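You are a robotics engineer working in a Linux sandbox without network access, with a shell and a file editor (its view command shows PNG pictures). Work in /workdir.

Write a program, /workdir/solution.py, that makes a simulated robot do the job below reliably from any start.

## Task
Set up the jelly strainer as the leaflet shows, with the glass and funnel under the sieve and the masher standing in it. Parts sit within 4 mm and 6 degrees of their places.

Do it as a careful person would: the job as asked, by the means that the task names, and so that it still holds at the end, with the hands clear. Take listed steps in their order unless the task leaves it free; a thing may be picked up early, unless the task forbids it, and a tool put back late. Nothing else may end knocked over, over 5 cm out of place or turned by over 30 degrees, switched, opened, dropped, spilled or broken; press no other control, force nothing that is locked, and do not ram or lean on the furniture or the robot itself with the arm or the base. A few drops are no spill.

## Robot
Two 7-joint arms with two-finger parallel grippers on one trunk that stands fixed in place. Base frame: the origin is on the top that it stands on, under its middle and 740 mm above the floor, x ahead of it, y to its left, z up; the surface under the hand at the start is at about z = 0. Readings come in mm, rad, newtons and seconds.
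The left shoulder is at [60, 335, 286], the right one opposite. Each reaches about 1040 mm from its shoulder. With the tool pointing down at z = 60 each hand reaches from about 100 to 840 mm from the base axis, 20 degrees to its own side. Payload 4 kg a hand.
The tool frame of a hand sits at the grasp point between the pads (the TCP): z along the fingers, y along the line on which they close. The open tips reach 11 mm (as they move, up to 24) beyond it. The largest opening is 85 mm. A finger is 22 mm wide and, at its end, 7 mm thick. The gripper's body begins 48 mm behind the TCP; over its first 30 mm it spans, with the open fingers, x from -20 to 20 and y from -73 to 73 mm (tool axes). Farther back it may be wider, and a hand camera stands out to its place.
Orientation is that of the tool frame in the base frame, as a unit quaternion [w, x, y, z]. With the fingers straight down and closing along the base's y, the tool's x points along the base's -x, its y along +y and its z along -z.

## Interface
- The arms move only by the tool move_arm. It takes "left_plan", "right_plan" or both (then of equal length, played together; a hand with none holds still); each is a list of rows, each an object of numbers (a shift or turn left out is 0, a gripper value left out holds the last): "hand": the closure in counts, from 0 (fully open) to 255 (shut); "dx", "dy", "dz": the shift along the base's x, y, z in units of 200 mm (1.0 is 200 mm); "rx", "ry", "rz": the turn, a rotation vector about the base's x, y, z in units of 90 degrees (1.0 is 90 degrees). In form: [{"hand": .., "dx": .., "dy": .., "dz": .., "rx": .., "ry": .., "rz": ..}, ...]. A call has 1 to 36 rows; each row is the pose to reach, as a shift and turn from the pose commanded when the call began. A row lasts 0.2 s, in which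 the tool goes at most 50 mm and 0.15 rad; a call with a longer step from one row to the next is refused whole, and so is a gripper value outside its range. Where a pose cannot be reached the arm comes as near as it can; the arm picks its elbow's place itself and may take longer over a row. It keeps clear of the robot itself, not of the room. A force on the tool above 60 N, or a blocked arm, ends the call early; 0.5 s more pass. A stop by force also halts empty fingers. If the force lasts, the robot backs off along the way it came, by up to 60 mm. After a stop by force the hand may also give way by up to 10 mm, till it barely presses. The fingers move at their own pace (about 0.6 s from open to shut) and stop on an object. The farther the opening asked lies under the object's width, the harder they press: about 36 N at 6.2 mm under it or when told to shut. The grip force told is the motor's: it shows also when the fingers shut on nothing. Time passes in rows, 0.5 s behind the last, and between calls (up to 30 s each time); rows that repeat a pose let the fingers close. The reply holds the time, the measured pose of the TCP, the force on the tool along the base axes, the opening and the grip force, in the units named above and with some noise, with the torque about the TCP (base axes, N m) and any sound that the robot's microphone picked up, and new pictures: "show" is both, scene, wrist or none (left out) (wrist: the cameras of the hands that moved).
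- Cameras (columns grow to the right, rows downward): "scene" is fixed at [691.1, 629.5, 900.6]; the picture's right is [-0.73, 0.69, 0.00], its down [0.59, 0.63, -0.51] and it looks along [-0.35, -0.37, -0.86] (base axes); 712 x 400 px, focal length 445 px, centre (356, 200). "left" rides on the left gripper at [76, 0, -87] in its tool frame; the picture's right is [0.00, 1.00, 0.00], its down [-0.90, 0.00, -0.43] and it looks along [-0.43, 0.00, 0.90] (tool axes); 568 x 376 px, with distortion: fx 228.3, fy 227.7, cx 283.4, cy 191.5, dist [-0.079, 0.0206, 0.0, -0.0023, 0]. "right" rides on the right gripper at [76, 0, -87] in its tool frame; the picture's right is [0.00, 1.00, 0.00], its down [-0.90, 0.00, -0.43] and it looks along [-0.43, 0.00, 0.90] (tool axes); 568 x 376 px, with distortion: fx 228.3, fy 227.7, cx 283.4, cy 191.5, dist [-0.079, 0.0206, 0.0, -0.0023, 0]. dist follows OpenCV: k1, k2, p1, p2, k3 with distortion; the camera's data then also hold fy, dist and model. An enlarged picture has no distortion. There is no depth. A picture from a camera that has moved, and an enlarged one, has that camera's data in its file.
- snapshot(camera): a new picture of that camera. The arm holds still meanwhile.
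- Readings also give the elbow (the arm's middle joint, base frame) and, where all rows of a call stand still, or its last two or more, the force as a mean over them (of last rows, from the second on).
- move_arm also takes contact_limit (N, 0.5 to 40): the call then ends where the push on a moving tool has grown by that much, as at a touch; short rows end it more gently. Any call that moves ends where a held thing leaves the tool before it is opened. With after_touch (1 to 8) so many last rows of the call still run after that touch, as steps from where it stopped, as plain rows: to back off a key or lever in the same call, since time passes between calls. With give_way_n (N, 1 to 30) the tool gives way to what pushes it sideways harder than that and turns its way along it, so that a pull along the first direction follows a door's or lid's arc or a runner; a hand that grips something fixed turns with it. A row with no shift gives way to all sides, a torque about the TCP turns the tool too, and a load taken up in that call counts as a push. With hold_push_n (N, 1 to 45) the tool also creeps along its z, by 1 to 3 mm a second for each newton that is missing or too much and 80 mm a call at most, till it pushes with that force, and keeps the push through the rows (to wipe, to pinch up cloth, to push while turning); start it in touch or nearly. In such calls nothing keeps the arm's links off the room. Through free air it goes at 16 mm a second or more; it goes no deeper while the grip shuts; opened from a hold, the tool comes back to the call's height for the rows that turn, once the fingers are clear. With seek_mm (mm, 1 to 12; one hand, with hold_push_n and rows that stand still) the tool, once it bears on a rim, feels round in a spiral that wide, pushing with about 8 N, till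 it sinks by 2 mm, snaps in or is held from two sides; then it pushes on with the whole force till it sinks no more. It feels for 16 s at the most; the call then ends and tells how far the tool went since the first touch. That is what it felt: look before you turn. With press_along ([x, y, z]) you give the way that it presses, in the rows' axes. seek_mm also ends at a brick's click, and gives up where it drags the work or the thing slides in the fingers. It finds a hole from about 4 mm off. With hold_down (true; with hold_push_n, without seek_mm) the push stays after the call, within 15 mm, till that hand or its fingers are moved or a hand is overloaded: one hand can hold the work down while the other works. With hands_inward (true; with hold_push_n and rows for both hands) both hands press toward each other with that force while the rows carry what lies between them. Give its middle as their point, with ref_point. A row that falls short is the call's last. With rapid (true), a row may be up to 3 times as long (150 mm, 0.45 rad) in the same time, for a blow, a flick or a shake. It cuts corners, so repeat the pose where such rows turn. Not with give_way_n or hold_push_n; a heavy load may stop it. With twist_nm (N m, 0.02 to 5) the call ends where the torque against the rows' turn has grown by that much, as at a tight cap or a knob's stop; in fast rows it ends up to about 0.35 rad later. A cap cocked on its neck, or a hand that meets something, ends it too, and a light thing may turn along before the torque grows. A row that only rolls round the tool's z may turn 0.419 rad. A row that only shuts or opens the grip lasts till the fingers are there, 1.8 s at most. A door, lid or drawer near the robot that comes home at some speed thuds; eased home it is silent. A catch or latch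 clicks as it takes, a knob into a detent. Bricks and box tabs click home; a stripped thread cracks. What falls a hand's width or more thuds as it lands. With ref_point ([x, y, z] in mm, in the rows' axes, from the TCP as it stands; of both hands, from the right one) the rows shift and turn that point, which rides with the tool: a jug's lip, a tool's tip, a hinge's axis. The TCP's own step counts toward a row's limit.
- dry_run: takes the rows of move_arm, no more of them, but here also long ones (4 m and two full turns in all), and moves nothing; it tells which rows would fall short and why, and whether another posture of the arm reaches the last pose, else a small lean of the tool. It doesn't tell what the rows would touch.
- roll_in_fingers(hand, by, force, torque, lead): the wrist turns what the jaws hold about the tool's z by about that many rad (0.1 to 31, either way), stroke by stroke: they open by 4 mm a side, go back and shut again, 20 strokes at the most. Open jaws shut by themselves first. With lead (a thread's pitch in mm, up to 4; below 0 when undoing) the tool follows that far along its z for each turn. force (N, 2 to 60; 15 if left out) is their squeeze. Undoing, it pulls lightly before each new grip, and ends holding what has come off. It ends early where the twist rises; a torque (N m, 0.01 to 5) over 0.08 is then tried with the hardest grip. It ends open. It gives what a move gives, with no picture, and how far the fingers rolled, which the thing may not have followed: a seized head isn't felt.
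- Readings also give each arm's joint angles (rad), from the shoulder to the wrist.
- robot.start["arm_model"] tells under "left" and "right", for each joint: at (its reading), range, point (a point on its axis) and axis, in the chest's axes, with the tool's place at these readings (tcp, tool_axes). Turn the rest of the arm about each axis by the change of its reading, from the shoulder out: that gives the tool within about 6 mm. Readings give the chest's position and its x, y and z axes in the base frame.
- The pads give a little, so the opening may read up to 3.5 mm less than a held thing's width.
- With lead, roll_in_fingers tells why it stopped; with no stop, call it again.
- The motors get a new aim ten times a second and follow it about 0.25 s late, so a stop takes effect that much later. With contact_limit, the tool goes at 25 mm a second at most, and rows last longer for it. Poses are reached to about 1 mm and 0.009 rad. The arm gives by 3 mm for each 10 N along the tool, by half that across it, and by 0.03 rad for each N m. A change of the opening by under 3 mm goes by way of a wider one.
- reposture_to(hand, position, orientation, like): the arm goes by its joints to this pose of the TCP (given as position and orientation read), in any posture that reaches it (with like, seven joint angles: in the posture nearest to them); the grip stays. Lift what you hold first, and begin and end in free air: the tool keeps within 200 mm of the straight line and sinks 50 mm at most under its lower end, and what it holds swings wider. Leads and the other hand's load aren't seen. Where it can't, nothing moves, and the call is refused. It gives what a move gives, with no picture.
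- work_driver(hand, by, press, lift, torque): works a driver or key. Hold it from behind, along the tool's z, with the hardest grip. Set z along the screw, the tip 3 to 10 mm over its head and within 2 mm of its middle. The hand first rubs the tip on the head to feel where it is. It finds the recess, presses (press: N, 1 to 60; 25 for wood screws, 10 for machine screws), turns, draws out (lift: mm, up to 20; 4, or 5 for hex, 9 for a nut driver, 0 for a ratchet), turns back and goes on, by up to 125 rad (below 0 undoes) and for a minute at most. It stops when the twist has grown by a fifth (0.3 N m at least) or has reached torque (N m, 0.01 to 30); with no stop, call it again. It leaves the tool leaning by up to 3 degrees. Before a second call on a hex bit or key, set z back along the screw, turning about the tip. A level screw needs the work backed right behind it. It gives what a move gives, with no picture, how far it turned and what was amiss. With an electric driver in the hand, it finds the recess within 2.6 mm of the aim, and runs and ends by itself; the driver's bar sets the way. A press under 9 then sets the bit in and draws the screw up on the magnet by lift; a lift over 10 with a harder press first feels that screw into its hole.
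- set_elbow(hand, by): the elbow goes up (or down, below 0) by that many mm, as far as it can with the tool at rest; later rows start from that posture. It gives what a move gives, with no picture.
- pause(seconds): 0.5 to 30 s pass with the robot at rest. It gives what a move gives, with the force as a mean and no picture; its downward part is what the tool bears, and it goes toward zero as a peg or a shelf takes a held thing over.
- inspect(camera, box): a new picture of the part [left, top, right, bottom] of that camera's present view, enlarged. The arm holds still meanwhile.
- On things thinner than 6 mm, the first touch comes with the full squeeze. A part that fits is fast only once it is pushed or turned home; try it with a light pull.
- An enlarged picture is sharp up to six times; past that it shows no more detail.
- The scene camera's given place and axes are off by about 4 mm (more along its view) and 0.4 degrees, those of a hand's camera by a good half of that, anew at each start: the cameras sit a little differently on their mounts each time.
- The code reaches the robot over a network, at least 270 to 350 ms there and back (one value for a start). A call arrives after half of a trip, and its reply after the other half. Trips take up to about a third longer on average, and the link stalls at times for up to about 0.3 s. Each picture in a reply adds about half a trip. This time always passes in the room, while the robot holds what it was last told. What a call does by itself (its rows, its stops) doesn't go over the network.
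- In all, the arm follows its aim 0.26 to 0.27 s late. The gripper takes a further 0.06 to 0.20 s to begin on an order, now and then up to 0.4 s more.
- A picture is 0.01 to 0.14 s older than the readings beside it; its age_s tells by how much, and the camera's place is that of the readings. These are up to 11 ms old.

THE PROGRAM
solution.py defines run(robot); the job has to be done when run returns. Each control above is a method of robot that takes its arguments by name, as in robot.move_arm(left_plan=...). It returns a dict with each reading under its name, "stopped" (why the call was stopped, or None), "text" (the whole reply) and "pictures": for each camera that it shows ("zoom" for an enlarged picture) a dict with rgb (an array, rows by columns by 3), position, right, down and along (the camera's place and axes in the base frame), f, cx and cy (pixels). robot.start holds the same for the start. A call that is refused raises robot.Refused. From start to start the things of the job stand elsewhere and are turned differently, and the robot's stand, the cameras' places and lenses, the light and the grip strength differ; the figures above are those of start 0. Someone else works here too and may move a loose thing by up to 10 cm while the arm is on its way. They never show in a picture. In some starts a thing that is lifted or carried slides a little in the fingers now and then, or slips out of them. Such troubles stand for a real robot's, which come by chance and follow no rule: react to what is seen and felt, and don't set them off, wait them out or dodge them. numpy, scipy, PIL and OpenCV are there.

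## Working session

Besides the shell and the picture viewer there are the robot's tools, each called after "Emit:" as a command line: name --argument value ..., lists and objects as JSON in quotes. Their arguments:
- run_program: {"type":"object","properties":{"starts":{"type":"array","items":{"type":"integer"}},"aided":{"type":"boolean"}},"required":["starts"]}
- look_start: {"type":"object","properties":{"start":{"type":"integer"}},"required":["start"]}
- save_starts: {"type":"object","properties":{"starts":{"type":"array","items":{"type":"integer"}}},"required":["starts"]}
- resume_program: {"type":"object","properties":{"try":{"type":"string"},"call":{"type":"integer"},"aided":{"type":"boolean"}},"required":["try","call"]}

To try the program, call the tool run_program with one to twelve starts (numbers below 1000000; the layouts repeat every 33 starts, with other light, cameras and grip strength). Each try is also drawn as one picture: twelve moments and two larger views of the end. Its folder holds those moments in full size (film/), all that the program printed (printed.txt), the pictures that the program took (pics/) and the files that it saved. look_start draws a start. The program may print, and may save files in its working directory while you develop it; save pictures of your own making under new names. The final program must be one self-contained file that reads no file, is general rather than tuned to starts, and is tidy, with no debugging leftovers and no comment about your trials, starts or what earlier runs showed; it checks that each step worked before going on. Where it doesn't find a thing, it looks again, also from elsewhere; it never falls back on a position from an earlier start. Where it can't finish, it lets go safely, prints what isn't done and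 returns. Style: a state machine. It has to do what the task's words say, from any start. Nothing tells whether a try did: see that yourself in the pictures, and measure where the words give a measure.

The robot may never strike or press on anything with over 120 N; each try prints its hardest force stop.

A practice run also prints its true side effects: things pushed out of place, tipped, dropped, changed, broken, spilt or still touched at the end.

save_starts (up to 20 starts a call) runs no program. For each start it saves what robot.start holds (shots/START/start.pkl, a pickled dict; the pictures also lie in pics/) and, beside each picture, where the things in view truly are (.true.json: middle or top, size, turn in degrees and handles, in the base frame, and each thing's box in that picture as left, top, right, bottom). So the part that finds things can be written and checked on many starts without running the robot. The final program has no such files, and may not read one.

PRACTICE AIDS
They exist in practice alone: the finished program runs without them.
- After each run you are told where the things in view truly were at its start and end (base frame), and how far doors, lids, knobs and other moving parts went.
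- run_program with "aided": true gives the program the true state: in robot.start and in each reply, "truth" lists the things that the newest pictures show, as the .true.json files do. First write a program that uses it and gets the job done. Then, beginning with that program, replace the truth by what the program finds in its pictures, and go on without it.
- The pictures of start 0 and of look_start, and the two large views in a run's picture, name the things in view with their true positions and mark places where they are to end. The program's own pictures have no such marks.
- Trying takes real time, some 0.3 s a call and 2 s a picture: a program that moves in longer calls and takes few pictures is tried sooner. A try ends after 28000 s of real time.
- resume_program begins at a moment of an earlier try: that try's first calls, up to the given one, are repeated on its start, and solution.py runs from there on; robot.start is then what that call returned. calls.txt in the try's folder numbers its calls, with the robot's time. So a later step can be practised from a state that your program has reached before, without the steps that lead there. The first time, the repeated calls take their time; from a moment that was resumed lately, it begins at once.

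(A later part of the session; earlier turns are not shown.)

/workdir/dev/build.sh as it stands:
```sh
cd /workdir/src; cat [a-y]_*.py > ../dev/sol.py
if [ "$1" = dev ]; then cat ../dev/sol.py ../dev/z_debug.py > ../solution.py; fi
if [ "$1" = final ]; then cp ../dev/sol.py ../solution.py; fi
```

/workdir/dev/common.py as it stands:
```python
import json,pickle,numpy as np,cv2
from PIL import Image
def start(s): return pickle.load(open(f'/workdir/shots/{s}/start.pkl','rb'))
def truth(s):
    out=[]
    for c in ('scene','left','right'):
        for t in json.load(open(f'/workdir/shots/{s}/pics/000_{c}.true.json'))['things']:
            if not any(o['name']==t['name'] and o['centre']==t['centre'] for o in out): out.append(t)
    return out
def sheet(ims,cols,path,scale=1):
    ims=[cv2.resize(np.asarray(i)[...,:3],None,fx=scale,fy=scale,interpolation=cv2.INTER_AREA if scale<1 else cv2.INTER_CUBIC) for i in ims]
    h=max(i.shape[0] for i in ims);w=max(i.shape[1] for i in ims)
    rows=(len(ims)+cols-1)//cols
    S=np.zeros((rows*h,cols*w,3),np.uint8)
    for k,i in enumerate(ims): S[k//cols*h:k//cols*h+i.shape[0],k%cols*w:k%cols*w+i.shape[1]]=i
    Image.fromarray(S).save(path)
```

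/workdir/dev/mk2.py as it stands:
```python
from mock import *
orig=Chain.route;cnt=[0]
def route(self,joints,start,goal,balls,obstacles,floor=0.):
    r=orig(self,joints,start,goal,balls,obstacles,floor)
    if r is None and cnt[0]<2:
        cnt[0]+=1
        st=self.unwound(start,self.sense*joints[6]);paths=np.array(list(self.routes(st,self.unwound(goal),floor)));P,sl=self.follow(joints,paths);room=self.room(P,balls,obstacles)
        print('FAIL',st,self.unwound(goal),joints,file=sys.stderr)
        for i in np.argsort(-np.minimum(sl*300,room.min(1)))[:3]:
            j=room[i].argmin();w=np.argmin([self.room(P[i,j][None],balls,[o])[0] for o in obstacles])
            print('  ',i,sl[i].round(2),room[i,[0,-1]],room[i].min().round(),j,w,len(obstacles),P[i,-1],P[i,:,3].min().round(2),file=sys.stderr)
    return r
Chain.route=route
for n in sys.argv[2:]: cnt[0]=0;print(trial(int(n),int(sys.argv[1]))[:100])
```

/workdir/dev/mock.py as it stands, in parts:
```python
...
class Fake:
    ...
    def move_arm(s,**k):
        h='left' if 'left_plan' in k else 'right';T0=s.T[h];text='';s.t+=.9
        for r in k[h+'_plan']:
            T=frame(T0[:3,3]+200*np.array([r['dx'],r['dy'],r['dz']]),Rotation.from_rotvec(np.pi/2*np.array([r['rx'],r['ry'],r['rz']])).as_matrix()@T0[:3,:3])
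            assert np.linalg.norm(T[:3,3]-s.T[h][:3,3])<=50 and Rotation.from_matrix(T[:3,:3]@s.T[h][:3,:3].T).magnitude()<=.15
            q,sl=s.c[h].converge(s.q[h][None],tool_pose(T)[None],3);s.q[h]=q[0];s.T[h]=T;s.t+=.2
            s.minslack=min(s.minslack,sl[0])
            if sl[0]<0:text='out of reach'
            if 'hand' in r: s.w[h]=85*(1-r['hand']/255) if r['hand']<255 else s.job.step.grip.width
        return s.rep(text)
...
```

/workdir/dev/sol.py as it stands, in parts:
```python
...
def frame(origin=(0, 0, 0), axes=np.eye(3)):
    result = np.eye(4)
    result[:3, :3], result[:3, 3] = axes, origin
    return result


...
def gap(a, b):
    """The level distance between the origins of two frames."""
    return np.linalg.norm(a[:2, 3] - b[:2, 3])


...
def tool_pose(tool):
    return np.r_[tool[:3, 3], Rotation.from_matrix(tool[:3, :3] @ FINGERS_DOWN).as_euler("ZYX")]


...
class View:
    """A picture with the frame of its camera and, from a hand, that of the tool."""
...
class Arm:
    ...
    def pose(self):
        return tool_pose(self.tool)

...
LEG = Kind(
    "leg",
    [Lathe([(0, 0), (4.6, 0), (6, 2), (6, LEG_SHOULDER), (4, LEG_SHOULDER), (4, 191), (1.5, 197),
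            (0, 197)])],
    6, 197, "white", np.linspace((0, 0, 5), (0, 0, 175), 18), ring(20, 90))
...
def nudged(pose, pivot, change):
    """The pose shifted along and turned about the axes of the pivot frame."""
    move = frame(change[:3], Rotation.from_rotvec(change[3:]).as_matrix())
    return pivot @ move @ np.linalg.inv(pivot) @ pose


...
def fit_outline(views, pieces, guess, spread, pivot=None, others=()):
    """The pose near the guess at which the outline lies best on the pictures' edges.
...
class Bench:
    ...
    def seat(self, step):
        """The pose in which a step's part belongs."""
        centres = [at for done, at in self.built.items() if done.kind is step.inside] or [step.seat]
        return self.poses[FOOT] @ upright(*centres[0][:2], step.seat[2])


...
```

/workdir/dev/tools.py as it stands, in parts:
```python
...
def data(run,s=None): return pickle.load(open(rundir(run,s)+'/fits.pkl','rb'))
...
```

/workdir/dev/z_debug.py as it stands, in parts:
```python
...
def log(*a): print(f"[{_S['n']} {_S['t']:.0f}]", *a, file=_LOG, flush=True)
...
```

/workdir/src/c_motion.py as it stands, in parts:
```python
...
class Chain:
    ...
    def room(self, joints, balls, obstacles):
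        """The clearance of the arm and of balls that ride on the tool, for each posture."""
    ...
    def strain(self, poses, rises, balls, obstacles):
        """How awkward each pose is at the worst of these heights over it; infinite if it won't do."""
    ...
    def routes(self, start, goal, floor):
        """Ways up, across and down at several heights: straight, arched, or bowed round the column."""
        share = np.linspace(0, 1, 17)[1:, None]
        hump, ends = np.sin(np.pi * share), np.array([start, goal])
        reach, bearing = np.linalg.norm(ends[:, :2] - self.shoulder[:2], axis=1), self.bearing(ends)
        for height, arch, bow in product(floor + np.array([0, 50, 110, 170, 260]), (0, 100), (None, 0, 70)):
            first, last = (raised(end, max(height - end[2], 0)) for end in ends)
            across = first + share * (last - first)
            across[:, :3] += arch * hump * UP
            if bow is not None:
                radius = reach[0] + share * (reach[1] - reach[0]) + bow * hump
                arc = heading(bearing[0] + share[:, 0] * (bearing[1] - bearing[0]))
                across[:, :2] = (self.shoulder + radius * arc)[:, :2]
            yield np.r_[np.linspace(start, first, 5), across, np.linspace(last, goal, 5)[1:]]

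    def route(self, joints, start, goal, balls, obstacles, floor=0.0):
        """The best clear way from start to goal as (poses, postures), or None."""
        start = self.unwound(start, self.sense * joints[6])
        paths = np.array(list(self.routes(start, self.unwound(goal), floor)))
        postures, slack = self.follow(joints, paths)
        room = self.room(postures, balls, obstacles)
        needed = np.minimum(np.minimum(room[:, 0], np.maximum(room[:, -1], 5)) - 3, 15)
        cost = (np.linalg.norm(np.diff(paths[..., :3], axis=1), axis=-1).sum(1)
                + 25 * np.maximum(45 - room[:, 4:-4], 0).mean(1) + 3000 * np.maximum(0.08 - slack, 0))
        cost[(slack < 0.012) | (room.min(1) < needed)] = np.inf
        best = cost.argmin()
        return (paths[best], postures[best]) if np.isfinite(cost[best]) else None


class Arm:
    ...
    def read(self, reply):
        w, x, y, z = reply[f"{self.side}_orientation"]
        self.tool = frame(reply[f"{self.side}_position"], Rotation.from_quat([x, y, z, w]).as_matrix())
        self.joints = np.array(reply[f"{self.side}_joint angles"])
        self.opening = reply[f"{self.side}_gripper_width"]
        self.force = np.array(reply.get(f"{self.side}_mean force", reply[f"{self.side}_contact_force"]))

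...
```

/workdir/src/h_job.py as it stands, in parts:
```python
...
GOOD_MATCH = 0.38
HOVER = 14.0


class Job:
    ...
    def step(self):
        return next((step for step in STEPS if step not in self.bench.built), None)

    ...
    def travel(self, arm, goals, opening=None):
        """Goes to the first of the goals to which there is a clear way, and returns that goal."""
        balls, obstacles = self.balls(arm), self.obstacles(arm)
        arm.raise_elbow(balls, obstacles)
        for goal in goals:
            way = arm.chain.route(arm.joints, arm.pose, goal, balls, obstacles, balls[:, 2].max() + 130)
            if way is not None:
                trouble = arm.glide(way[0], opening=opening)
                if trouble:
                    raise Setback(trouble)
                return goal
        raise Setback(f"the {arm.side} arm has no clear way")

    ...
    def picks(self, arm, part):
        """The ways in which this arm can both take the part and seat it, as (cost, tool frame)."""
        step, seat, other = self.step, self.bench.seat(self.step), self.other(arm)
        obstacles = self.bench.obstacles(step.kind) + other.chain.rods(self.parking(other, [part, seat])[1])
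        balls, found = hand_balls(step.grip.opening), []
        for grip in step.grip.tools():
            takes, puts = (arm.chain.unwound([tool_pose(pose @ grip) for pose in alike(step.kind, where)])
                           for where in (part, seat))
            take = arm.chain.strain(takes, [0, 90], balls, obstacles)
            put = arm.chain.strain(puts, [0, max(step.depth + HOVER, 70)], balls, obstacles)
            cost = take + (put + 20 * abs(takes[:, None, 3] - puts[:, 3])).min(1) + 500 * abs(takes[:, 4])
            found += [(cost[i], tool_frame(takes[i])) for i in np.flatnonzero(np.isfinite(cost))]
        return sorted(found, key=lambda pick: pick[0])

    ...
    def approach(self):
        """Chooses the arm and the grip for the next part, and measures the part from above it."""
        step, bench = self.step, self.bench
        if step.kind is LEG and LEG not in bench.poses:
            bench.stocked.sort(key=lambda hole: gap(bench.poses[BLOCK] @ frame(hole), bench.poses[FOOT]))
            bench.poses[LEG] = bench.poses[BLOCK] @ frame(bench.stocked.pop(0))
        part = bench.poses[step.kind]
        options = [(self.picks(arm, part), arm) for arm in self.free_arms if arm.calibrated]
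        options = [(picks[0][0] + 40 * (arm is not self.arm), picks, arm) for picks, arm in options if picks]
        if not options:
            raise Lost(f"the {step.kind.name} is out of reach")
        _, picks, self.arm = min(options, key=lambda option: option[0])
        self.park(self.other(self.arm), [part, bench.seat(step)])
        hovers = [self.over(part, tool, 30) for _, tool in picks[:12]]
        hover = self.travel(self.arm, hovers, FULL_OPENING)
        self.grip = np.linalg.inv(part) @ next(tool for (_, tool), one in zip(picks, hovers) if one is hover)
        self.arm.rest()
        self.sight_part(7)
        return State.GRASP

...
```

```bash
cd /workdir; python - <<'E'
p='src/c_motion.py';s=open(p).read()
s=s.replace('''        needed = np.minimum(np.minimum(room[:, 0], np.maximum(room[:, -1], 5)) - 3, 15)
        cost = (np.linalg.norm(np.diff(paths[..., :3], axis=1), axis=-1).sum(1)
                + 25 * np.maximum(45 - room[:, 4:-4], 0).mean(1) + 3000 * np.maximum(0.08 - slack, 0))
        cost[(slack < 0.012) | (room.min(1) < needed)] = np.inf
''','''        steps = np.linalg.norm(np.diff(paths[..., :3], axis=1), axis=-1)
        cost = (steps.sum(1) + ((steps + 5) * (np.maximum(45 - room[:, 1:], 0) / 14) ** 3).sum(1)
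                + 5000 * np.maximum(0.1 - slack, 0))
        needed = np.minimum(np.minimum(room[:, 0], np.maximum(room[:, -1], 5)) - 3, 8)
        cost[(slack < 0.012) | (room.min(1) < needed)] = np.inf
''')
s=s.replace("share = np.linspace(0, 1, 17)[1:, None]","share = np.linspace(0, 1, 25)[1:, None]")
open(p,'w').write(s)
p='src/h_job.py';s=open(p).read()
s=s.replace("take = arm.chain.strain(takes, [0, 90], balls, obstacles)","take = arm.chain.strain(takes, [0, 70, CARRY_HEIGHT], balls, obstacles)")
s=s.replace("balls[:, 2].max() + 130","balls[:, 2].max() + CARRY_HEIGHT").replace("HOVER = 14.0","HOVER = 14.0\nCARRY_HEIGHT = 130.0")
s=s.replace("[0, max(step.depth + HOVER, 70)]","[0, max(step.depth + 2 * HOVER, CARRY_HEIGHT - step.seat[2])]")
s=s.replace("options = [(picks[0][0] + 40 * (arm is not self.arm), picks, arm) for picks, arm in options if picks]","""options = [(picks[0][0] + 40 * (arm is not self.arm) + 0.4 * max(gap(part, frame(arm.chain.shoulder)), 450),
                    picks, arm) for picks, arm in options if picks]""")
open(p,'w').write(s)
p='dev/mock.py';s=open(p).read()
s=s.replace("if sl[0]<0:text='out of reach'","if sl[0]<0:text='out of reach';print('OOR',q[0],tool_pose(T))")
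open(p,'w').write(s)
E
sh dev/build.sh dev; cd dev; python -c "
from tools import *
print(start(3)['arm_model']['left']['range'])"; for seed in 0 1 2; do OMP_NUM_THREADS=1 python mock.py $seed | grep -E ":|OOR|sl0.0[0-3]"; done
```

```text
[[-3.05433, 3.05433], [-2.19911, 2.19911], [-3.05433, 3.05433], [0.03491, 2.53073], [-3.05433, 3.05433], [-2.04204, 2.04204], [-3.05433, 3.05433]]
2/0 r r-12 l l-12 l l r r t346 e9 cpu8 sl-1.00 OOR [-0.97 -0.2  -1.61  2.03 -0.24  1.06 -1.87] [239.99 111.22 243.    -1.8    0.     0.  ]; carry: out of reach; 
3/0 r-12 r-12 r r12 r-12 r r r t294 e4 cpu6 sl-1.00 OOR [-0.59 -0.38 -1.46  2.24 -0.36  1.12  0.59] [ 115.97 -138.73  193.54   -1.89   -0.15    0.  ]; approach: out of reach; 
4/0 r r r l l l t306 e5 cpu12 sl0.22 approach: the left arm has no clear way; approach: the left arm has no clear way; approach: the left arm has no clear way; approach: the left arm has no clear way; Not in place: sieve, masher; 
6/0 l-12 l l l-12 l r l l t355 e6 cpu10 sl-1.00 OOR [-1.25  0.22 -1.35  2.    0.14  1.16 -1.17] [330.76 329.74 257.06  -2.13  -0.11   0.  ]; approach: out of reach; 
16/0 r-12 l l l l l r r t362 e8 cpu10 sl-1.00 OOR [-0.75  0.18 -1.3   2.04  0.2   1.06 -1.46] [321.   215.4  239.73  -2.33   0.    -0.  ]; approach: out of reach; 
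2/1 r-12 r24 l l-12 l l r r t341 e10 cpu9 sl0.03 
11/1 r12 l-34 l t240 e8 cpu8 sl0.08 approach: the leg is out of reach; approach: the leg is out of reach; approach: the leg is out of reach; approach: the leg is out of reach; Not in place: leg, leg, hoop, sieve, masher; 
20/1 l-12 l-12 l l l-12 l l l t324 e6 cpu9 sl0.01 
2/2 r-12 r-34 l l l l r r t349 e11 cpu12 sl0.03 carry: the right arm has no clear way; carry: the right arm has no clear way; carry: the right arm has no clear way; 
5/2 l-24 l-12 l-12 l-12 l r12 t259 e5 cpu8 sl0.12 carry: the right arm has no clear way; carry: the right arm has no clear way; carry: the right arm has no clear way; carry: the right arm has no clear way; Not in place: hoop, sieve, masher; 
14/2 l l l l l l l l t319 e5 cpu8 sl0.02 
23/2 r r r l l l r-24 r t323 e3 cpu12 sl0.11 carry: the right arm has no clear way; carry: the right arm has no clear way; carry: the right arm has no clear way; 
27/2 l r l l l l r-24 r t347 e9 cpu11 sl0.08 carry: the right arm has no clear way; carry: the right arm has no clear way; carry: the right arm has no clear way; 
135/2 r12 r-12 r r r r r r-12 t285 e5 cpu6 sl0.02 
```

Emit:
run_program --starts '[0,3,10,20]' --aided true

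```text
start 0: the program ran to its end; ended at 525 s after 288 calls; force stops 0; side effects: none; picture: runs/014_start0/film.png
truly, at the start (base frame, mm): strainer foot middle [431.0, 186.0, 24.0], turned -53.0 degrees; strainer leg middle [564.0, 479.0, 107.0], turned -113.0 degrees; strainer leg middle [544.0, 433.0, 107.0], turned -113.0 degrees; strainer leg middle [525.0, 387.0, 107.0], turned -113.0 degrees; jelly glass middle [272.0, 352.0, 39.0], turned -116.0 degrees; jam funnel middle [668.0, 370.0, 23.0], turned -51.0 degrees; sieve hoop middle [150.0, 159.0, 8.0], turned 90.0 degrees; cone sieve middle [214.0, -55.0, 42.0], turned 36.0 degrees; wooden masher middle [353.0, 5.0, 61.0], turned -89.0 degrees; leg block middle [544.0, 433.0, 19.0], turned -113.0 degrees; leaflet middle [632.0, -67.0, 133.0], turned -143.0 degrees; windfall quince middle [338.0, -303.0, 42.0], turned -135.0 degrees; windfall quince middle [219.0, -305.0, 42.0], turned -35.0 degrees
truly, at the end (base frame, mm): strainer foot middle [431.0, 186.0, 24.0], turned -53.0 degrees; strainer leg middle [440.0, 116.0, 112.0], turned -113.0 degrees; strainer leg middle [367.0, 213.0, 112.0], turned -113.0 degrees; strainer leg middle [487.0, 228.0, 112.0], turned -113.0 degrees; jelly glass middle [431.0, 186.0, 52.0], turned -115.0 degrees; jam funnel middle [431.0, 186.0, 100.0], turned -51.0 degrees; sieve hoop middle [419.0, 191.0, 199.0], turned 68.0 degrees; cone sieve middle [431.0, 186.0, 180.0], turned 38.0 degrees; wooden masher middle [431.0, 185.0, 203.0], turned -89.0 degrees; windfall quince middle [338.0, -303.0, 42.0], turned -135.0 degrees; windfall quince middle [219.0, -305.0, 42.0], turned -35.0 degrees; windfall quince middle [295.0, -405.0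, 37.0], turned -85.0 degrees
approach: the glass is not where it was
grasp: the fingers shut to 5.2 mm on the sieve
The strainer is set up.

start 3: the program ran to its end; ended at 436 s after 244 calls; force stops 0; side effects: none; picture: runs/014_start3/film.png
truly, at the start (base frame, mm): strainer foot middle [265.0, -291.0, 24.0], turned -84.0 degrees; strainer leg middle [304.0, -43.0, 107.0], turned -87.0 degrees; strainer leg middle [306.0, -93.0, 107.0], turned -87.0 degrees; strainer leg middle [309.0, -143.0, 107.0], turned -87.0 degrees; jam funnel middle [299.0, 58.0, 23.0], turned 83.0 degrees; sieve hoop middle [185.0, -554.0, 8.0], turned 44.0 degrees; cone sieve middle [440.0, -592.0, 42.0], turned 37.0 degrees; wooden masher middle [455.0, -174.0, 61.0], turned -79.0 degrees; windfall quince middle [603.0, -726.0, 42.0], turned -90.0 degrees; windfall quince middle [521.0, -811.0, 42.0], turned 10.0 degrees; stewing pan middle [580.0, 205.0, 46.0], turned 75.0 degrees; windfall quince middle [645.0, -828.0, 37.0], turned -40.0 degrees; leaflet middle [644.0, -267.0, 133.0], turned -96.0 degrees
truly, at the end (base frame, mm): strainer foot middle [265.0, -291.0, 24.0], turned -84.0 degrees; strainer leg middle [237.0, -355.0, 112.0], turned -87.0 degrees; strainer leg middle [223.0, -234.0, 112.0], turned -27.0 degrees; strainer leg middle [334.0, -283.0, 112.0], turned -87.0 degrees; jelly glass middle [265.0, -291.0, 52.0], turned 74.0 degrees; jam funnel middle [265.0, -291.0, 100.0], turned 84.0 degrees; sieve hoop middle [258.0, -281.0, 199.0], turned 37.0 degrees; cone sieve middle [265.0, -291.0, 180.0], turned 53.0 degrees; wooden masher middle [266.0, -292.0, 203.0], turned -79.0 degrees; stewing pan middle [580.0, 205.0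, 46.0], turned 75.0 degrees
grasp: the fingers shut to 4.9 mm on the sieve
The strainer is set up.

start 10: the program ran to its end; ended at 603 s after 325 calls; force stops 0; side effects: none; picture: runs/014_start10/film.png
truly, at the start (base frame, mm): strainer foot middle [251.0, 190.0, 24.0], turned 98.0 degrees; strainer leg middle [444.0, 402.0, 107.0], turned -103.0 degrees; strainer leg middle [432.0, 353.0, 107.0], turned -103.0 degrees; strainer leg middle [421.0, 305.0, 107.0], turned -103.0 degrees; jelly glass middle [202.0, 339.0, 39.0], turned 168.0 degrees; jam funnel middle [126.0, 466.0, 23.0], turned -4.0 degrees; sieve hoop middle [202.0, -87.0, 8.0], turned 151.0 degrees; cone sieve middle [528.0, 9.0, 42.0], turned -77.0 degrees; wooden masher middle [416.0, 77.0, 61.0], turned 105.0 degrees; leg block middle [432.0, 353.0, 19.0], turned -103.0 degrees; leaflet middle [626.0, 309.0, 133.0], turned -86.0 degrees; stewing pan middle [580.0, 705.0, 46.0], turned 75.0 degrees; windfall quince middle [603.0, -226.0, 42.0], turned -90.0 degrees
truly, at the end (base frame, mm): strainer foot middle [251.0, 190.0, 24.0], turned 98.0 degrees; strainer leg middle [182.0, 181.0, 112.0], turned -103.0 degrees; strainer leg middle [277.0, 255.0, 112.0], turned -110.0 degrees; strainer leg middle [294.0, 135.0, 112.0], turned -89.0 degrees; jelly glass middle [251.0, 191.0, 52.0], turned 168.0 degrees; jam funnel middle [250.0, 190.0, 100.0], turned -19.0 degrees; sieve hoop middle [239.0, 189.0, 199.0], turned 98.0 degrees; cone sieve middle [252.0, 191.0, 180.0], turned -77.0 degrees; wooden masher middle [253.0, 191.0, 203.0], turned 105.0 degrees; windfall quince middle [521.0, -311.0, 42.0], turned 10.0 degrees
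grasp: the fingers shut to 5.6 mm on the sieve
grasp: the fingers shut to 5.9 mm on the sieve
grasp: the fingers shut to 5.7 mm on the sieve
The strainer is set up.

start 20: the program ran to its end; ended at 445 s after 255 calls; force stops 0; side effects: none; picture: runs/014_start20/film.png
truly, at the start (base frame, mm): strainer foot middle [216.0, 300.0, 24.0], turned -87.0 degrees; strainer leg middle [381.0, 594.0, 107.0], turned -121.0 degrees; strainer leg middle [355.0, 551.0, 107.0], turned -121.0 degrees; strainer leg middle [330.0, 508.0, 107.0], turned -121.0 degrees; jelly glass middle [409.0, 361.0, 39.0], turned 158.0 degrees; jam funnel middle [138.0, 509.0, 23.0], turned -163.0 degrees; sieve hoop middle [159.0, 69.0, 8.0], turned -163.0 degrees; cone sieve middle [384.0, 5.0, 42.0], turned -179.0 degrees; wooden masher middle [416.0, 194.0, 61.0], turned -90.0 degrees; leaflet middle [613.0, 235.0, 133.0], turned -88.0 degrees; leg block middle [356.0, 551.0, 19.0], turned -121.0 degrees; windfall quince middle [603.0, -126.0, 42.0], turned -90.0 degrees; windfall quince middle [521.0, -211.0, 42.0], turned 10.0 degrees; stewing pan middle [580.0, 805.0, 46.0], turned 75.0 degrees; windfall quince middle [645.0, -228.0, 37.0], turned -40.0 degrees
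truly, at the end (base frame, mm): strainer foot middle [216.0, 300.0, 24.0], turned -87.0 degrees; strainer leg middle [184.0, 238.0, 112.0], turned -122.0 degrees; strainer leg middle [178.0, 359.0, 112.0], turned 10.0 degrees; strainer leg middle [286.0, 304.0, 112.0], turned -152.0 degrees; jelly glass middle [217.0, 300.0, 52.0], turned 113.0 degrees; jam funnel middle [217.0, 300.0, 100.0], turned -164.0 degrees; sieve hoop middle [211.0, 289.0, 199.0], turned 153.0 degrees; cone sieve middle [217.0, 301.0, 180.0], turned -163.0 degrees; wooden masher middle [217.0, 301.0, 203.0], turned -92.0 degrees; windfall quince middle [521.0, -211.0, 42.0], turned 10.0 degrees
insert: the leg stopped 36 mm short of its seat
The strainer is set up.
```

```bash
cd /workdir/dev; cat > summ.py <<'E'
import re,sys,glob,numpy as np
for d in sorted(sum((glob.glob(f'/workdir/runs/{int(a):03d}_*') for a in sys.argv[1:]),[])):
    st='';out=[];prev=None
    for l in open(d+'/log.txt'):
        m=re.match(r'\[(\d+) \d+\] ([A-Z_]+) ',l)
        if m and m[2] not in('SETBACK','REFUSED'):st=m[2]
        m=re.search(r'fit (\d+) (\S+) .*?m([\d.]+) n(\d+) \[(.*?)\] d \[(.*?)\] \[(.*?)\]',l)
        if m:
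            dd=np.array(m[6].split(),float);r=np.array(m[7].split(),float);ma=float(m[3])
            if st!='CALIBRATE' and (ma<.5 or (st!='APPROACH' and (np.linalg.norm(dd)>(5 if m[2]=='sieve' and st=='INSERT' else 3) or np.linalg.norm(r)>3))): out.append(f"{st[:3]}{m[1]} {m[2]} m{ma} d{np.linalg.norm(dd):.1f} r{np.linalg.norm(r):.1f}")
        if 'calib' in l and 'miss' in l and float(l.split()[-1])>.3: out.append('miss'+l.split()[-1])
        if 'SETBACK' in l or 'REFUSED' in l or 'TEXT' in l or 'sound' in l or ('stopped' in l and 'as much as' not in l): out.append('<'+re.sub(r' +',' ',re.sub(r'q \[.*?\]','',l.strip()))[:200]+'>')
    print(d.split('/')[-1],'; '.join(out))
E
python summ.py 14; grep -h calib ../runs/014*/log.txt | cut -c9-; grep -B12 -A14 SETB ../runs/014_start20/log.txt | sed -E 's/ q \[[^]]*\]//; s/ +/ /g' | tr -d "[](),'" | cut -c1-140
```

```text
014_start0 APP12 glass m0.03 d8.6 r0.0; <[37 93] SETBACK the glass is not where it was>; <[212 383] SETBACK the fingers shut to 5.2 mm on the sieve>; INS53 sieve m0.35 d2.7 r0.5; INS54 sieve m0.61 d7.9 r2.6
014_start10 <[203 376] SETBACK the fingers shut to 5.6 mm on the sieve>; <[232 430] SETBACK the fingers shut to 5.9 mm on the sieve>; <[261 481] SETBACK the fingers shut to 5.7 mm on the sieve>; INS56 sieve m0.31 d2.7 r0.4; INS57 sieve m0.72 d10.7 r4.4
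014_start20 GRA13 glass m0.46 d0.3 r0.0; INS33 leg m0.67 d4.5 r1.3; <[139 249] SETBACK the leg stopped 36 mm short of its seat>; INS36 leg m0.84 d3.5 r0.9; INS47 hoop m0.36 d2.1 r1.0; INS48 hoop m0.76 d5.2 r0.6; INS53 sieve m0.48 d3.3 r0.7; INS54 sieve m0.72 d6.2 r2.6; INS60 masher m0.77 d3.2 r0.4
014_start3 INS8 glass m0.48 d0.5 r0.4; <[190 334] SETBACK the fingers shut to 4.9 mm on the sieve>; INS47 sieve m0.75 d5.4 r2.1
  calib [ 2.44 -0.09 -1.43] [0.04 0.11 0.01] [431.75 185.91   0.  ] miss 0.13
  calib [ 0.69  0.11 -4.74] [ 0.1   0.08 -0.07] [430.68 185.93   0.  ] miss 0.17
  calib [ 0.89  2.43 -2.56] [-0.03 -0.09  0.21] [251.27 189.99   0.  ] miss 0.13
  calib [-0.47 -0.81 -2.69] [ 0.19 -0.02 -0.09] [250.66 190.96   0.  ] miss 0.11
  calib [-0.38 -0.5   0.59] [-0.09 -0.14  0.06] [216.86 299.66   0.  ] miss 0.12
  calib [-0.56  1.03  1.92] [-0.19 -0.04 -0.22] [216.08 300.38   0.  ] miss 0.16
  calib [-0.65  0.73 -2.33] [-0.05  0.16 -0.03] [ 264.05 -291.27    0.  ] miss 0.11
129 233 CARRY leg cpu 14
130 239 move l 21 176.8 356.9 220.2 F -0.1 0.2 0.1 w 11.9 34.1 
131 240 INSERT leg cpu 14
132 240 fit 32 leg m0.62 n74 178.24 355.25 60.73 d  0.02 -0.73 0.22 -0.2 -0.1 -0.16 lean 0.7 T 176.0 356.0 48.0 246.0
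132 240 fit 33 leg m0.67 n84 180.7 355.69 56.76 d  2.48 -0.29 -3.75  0.02 -1.31 -0.11 lean 1.4 T 176.0 356.0 48.0 246.0
133 240 fit 34 foot m0.66 n316 217.24 300.81 0.  d 0.39 0.75 0.  0. 0. 0.27 lean 0.0 T 216.0 300.0 0.0 47.0
134 243 move l 3 179.4 359.7 218.4 F 0.6 -0.7 27.6 w 11.9 34.0 
135 244 move l 2 179.1 358.4 210.0 F 1.0 -1.8 27.9 w 11.9 33.5 
136 245 move l 2 179.0 360.0 209.3 F 2.0 -1.4 28.0 w 11.9 33.6 
137 246 move l 2 179.7 360.4 208.7 F 2.8 -2.2 26.8 w 11.9 33.9 
138 248 move l 2 178.8 359.3 209.1 F 2.2 -2.5 22.0 w 11.9 34.0 
139 249 move l 11 {contact_limit: 5} 177.3 359.5 208.6 F -0.5 -0.8 -0.1 w 11.9 33.3 stopped in row 2 left hand: the force on the tool change
139 249 SETBACK the leg stopped 36 mm short of its seat
139 249 RECOVER leg cpu 15
140 251 move l 6 176.1 360.2 247.7 F 0.6 0.2 -0.5 w 11.9 33.8 
140 251 CARRY leg cpu 15
141 253 move l 4 177.0 359.4 219.5 F -1.1 0.6 -1.0 w 11.9 33.9 
142 254 INSERT leg cpu 15
143 254 fit 35 leg m0.79 n84 174.48 359.3 60.02 d -2.02 -0.91 -0.4  -0.36 0.73 -0.12 lean 1.0 T 175.0 359.0 60.0 257.0
143 254 fit 36 leg m0.84 n85 173.36 359.01 59.61 d -3.15 -1.19 -0.8  -0.37 0.77 -0.06 lean 1.0 T 175.0 359.0 60.0 257.0
144 254 fit 37 foot m0.66 n320 217.25 300.8 0.  d  0. -0.01 0.   0. 0. -0.01 lean 0.0 T 216.0 300.0 0.0 47.0
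145 256 move l 3 177.2 359.5 209.5 F -0.1 0.8 -0.2 w 11.9 33.6 
146 258 move l 2 177.8 360.1 209.7 F -0.1 0.3 -0.9 w 11.9 33.6 
147 259 move l 2 178.7 358.9 209.6 F 0.4 0.0 -1.2 w 11.9 33.9 
148 260 move l 2 179.4 360.0 209.4 F 0.7 0.0 -0.5 w 11.9 33.9 
149 261 move l 2 177.6 359.8 210.4 F 0.4 0.5 -1.0 w 11.9 33.5 
150 265 move l 11 {contact_limit: 5} 178.9 360.0 172.8 F 0.7 -1.2 0.9 w 11.9 33.9 stopped in row 11 left hand: the force on the tool changed
```

```bash
cd /workdir/dev; sed -i 's/cnt\[0\]<2/cnt[0]<1/' mk2.py; python mk2.py 0 4 2>&1; python mk2.py 2 2 5 23 27 2>&1; cat > p4.py <<'E'
from tools import *
f=data(14,20)['fits'][33];v=View(*f['view'])
for sp in((5,1,6,.02,.1,0),(5,1,12,.02,.12,0),(4,.7,10,.01,.1,0)):
    a=fit_outline([v],LEG.pieces,f['guess'],sp,f['pivot']);print(a.pose[:3,3],a.match,a.points)
for dz in (7,14,21):
    a=fit_outline([v],LEG.pieces,nudged(f['guess'],f['pivot'],np.array([0,0,dz,0,0,0.])),(3,.7,3,.01,.08,0),f['pivot']);print(dz,a.pose[:3,3],a.match,a.points)
E
python p4.py
```

```text
FAIL [340.47 -59.14 248.83   2.2    0.     0.  ] [290.17 329.99 400.     3.14   0.     0.  ] [ 1.13  0.46  0.29  1.47 -0.13  1.23  0.12]
   29 0.05 [31.14 -1.36] -1.0 28 5 31 [ 0.68 -0.25  0.49  1.75  0.12  1.62 -0.2 ] 0.78
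   23 0.23 [31.14 -4.68] -5.0 28 5 31 [ 0.71 -0.26  0.5   1.75  0.12  1.62 -0.21] 1.04
   26 0.37 [31.14 -5.61] -6.0 28 5 31 [ 0.72 -0.26  0.51  1.75  0.13  1.62 -0.22] 1.07
4/0 r r r l l l t306 e5 cpu13 sl0.22 approach: the left arm has no clear way; approach: the left arm
FAIL [202.32  80.15 121.72   2.23  -0.21   0.  ] [-41.   257.    86.69   7.35  -0.21   0.  ] [ 1.21  0.48  0.15  1.94 -0.42  0.69 -1.66]
   24 -0.01 [25.08 29.66] -1.0 18 23 28 [ 1.52  0.87 -0.54  1.43  0.73  0.91  1.89] 0.58
   15 0.18 [25.08 29.66] -11.0 17 23 28 [ 1.45  0.91 -0.68  1.42  0.86  0.97  1.81] 0.83
   21 -0.05 [25.08 29.66] -1.0 23 23 28 [ 1.5   0.88 -0.58  1.43  0.76  0.92  1.87] 0.56
FAIL [165.85 176.6   48.08   4.56   0.21   0.  ] [279.99 303.99 252.08   3.82   0.21   0.  ] [ 1.27  0.71 -0.13  1.82  0.18  0.41 -0.11]
   0 0.27 [29.64 11.87] -4.0 16 21 27 [ 1.31  0.8   0.06  0.84  0.08  1.33 -0.61] 0.84
   1 0.27 [29.64 11.87] -8.0 16 21 27 [ 1.31  0.8   0.06  0.84  0.08  1.33 -0.61] 0.84
   9 0.27 [29.64 11.87] -16.0 14 22 27 [ 1.29  0.81  0.01  0.84  0.11  1.33 -0.62] 0.84
FAIL [ 174.75 -425.73  119.7     1.94   -0.42    0.  ] [338.     0.05 324.7    1.94  -0.42   0.  ] [-1.29  0.36 -0.44  2.37  0.01  0.85 -0.37]
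   1 0.16 [14.77 15.  ] 3.0 4 0 30 [-0.08  0.31 -0.87  1.64 -0.16  1.14 -1.9 ] 1.64
   2 0.16 [14.77 15.  ] 3.0 4 0 30 [-0.04  0.3  -0.81  1.64 -0.19  1.15 -1.87] 1.6
   5 0.16 [14.77 15.  ] 3.0 4 0 30 [-0.06  0.31 -0.84  1.64 -0.18  1.15 -1.88] 1.38
FAIL [ 203.45 -388.09  119.7     2.08   -0.42   -0.  ] [284.61  79.65 324.7    2.08  -0.42  -0.  ] [-0.69  0.31  0.    2.38 -0.2   0.85 -0.21]
   1 0.15 [12.73 15.  ] 1.0 4 0 30 [ 0.44  0.31 -0.5   1.56 -0.26  1.15 -1.88] 1.56
   4 0.15 [12.73 15.  ] 1.0 4 0 30 [ 0.4   0.32 -0.55  1.56 -0.24  1.15 -1.9 ] 1.53
   5 0.15 [12.73 15.  ] 1.0 4 0 30 [ 0.47  0.3  -0.46  1.56 -0.28  1.16 -1.87] 1.36
2/2 r-12 r-34 l l l l r r t349 e11 cpu14 sl0.03 carry: the right arm has no clear way; carry: the ri
5/2 l-24 l-12 l-12 l-12 l r12 t259 e5 cpu6 sl0.12 carry: the right arm has no clear way; carry: the 
23/2 r r r l l l r-24 r t323 e3 cpu15 sl0.11 carry: the right arm has no clear way; carry: the right
27/2 l r l l l l r-24 r t347 e9 cpu13 sl0.08 carry: the right arm has no clear way; carry: the right
[181.3  355.9   58.01] 0.6099762690911433 86
[180.67 355.74  56.49] 0.6876910079078624 85
[180.66 355.73  56.66] 0.6807533453712231 85
7 [178.66 355.14  51.98] 0.7070675829499927 86
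14 [176.7  354.55  47.55] 0.8189840127290975 86
21 [176.43 354.49  46.87] 0.7878324446698834 87
```

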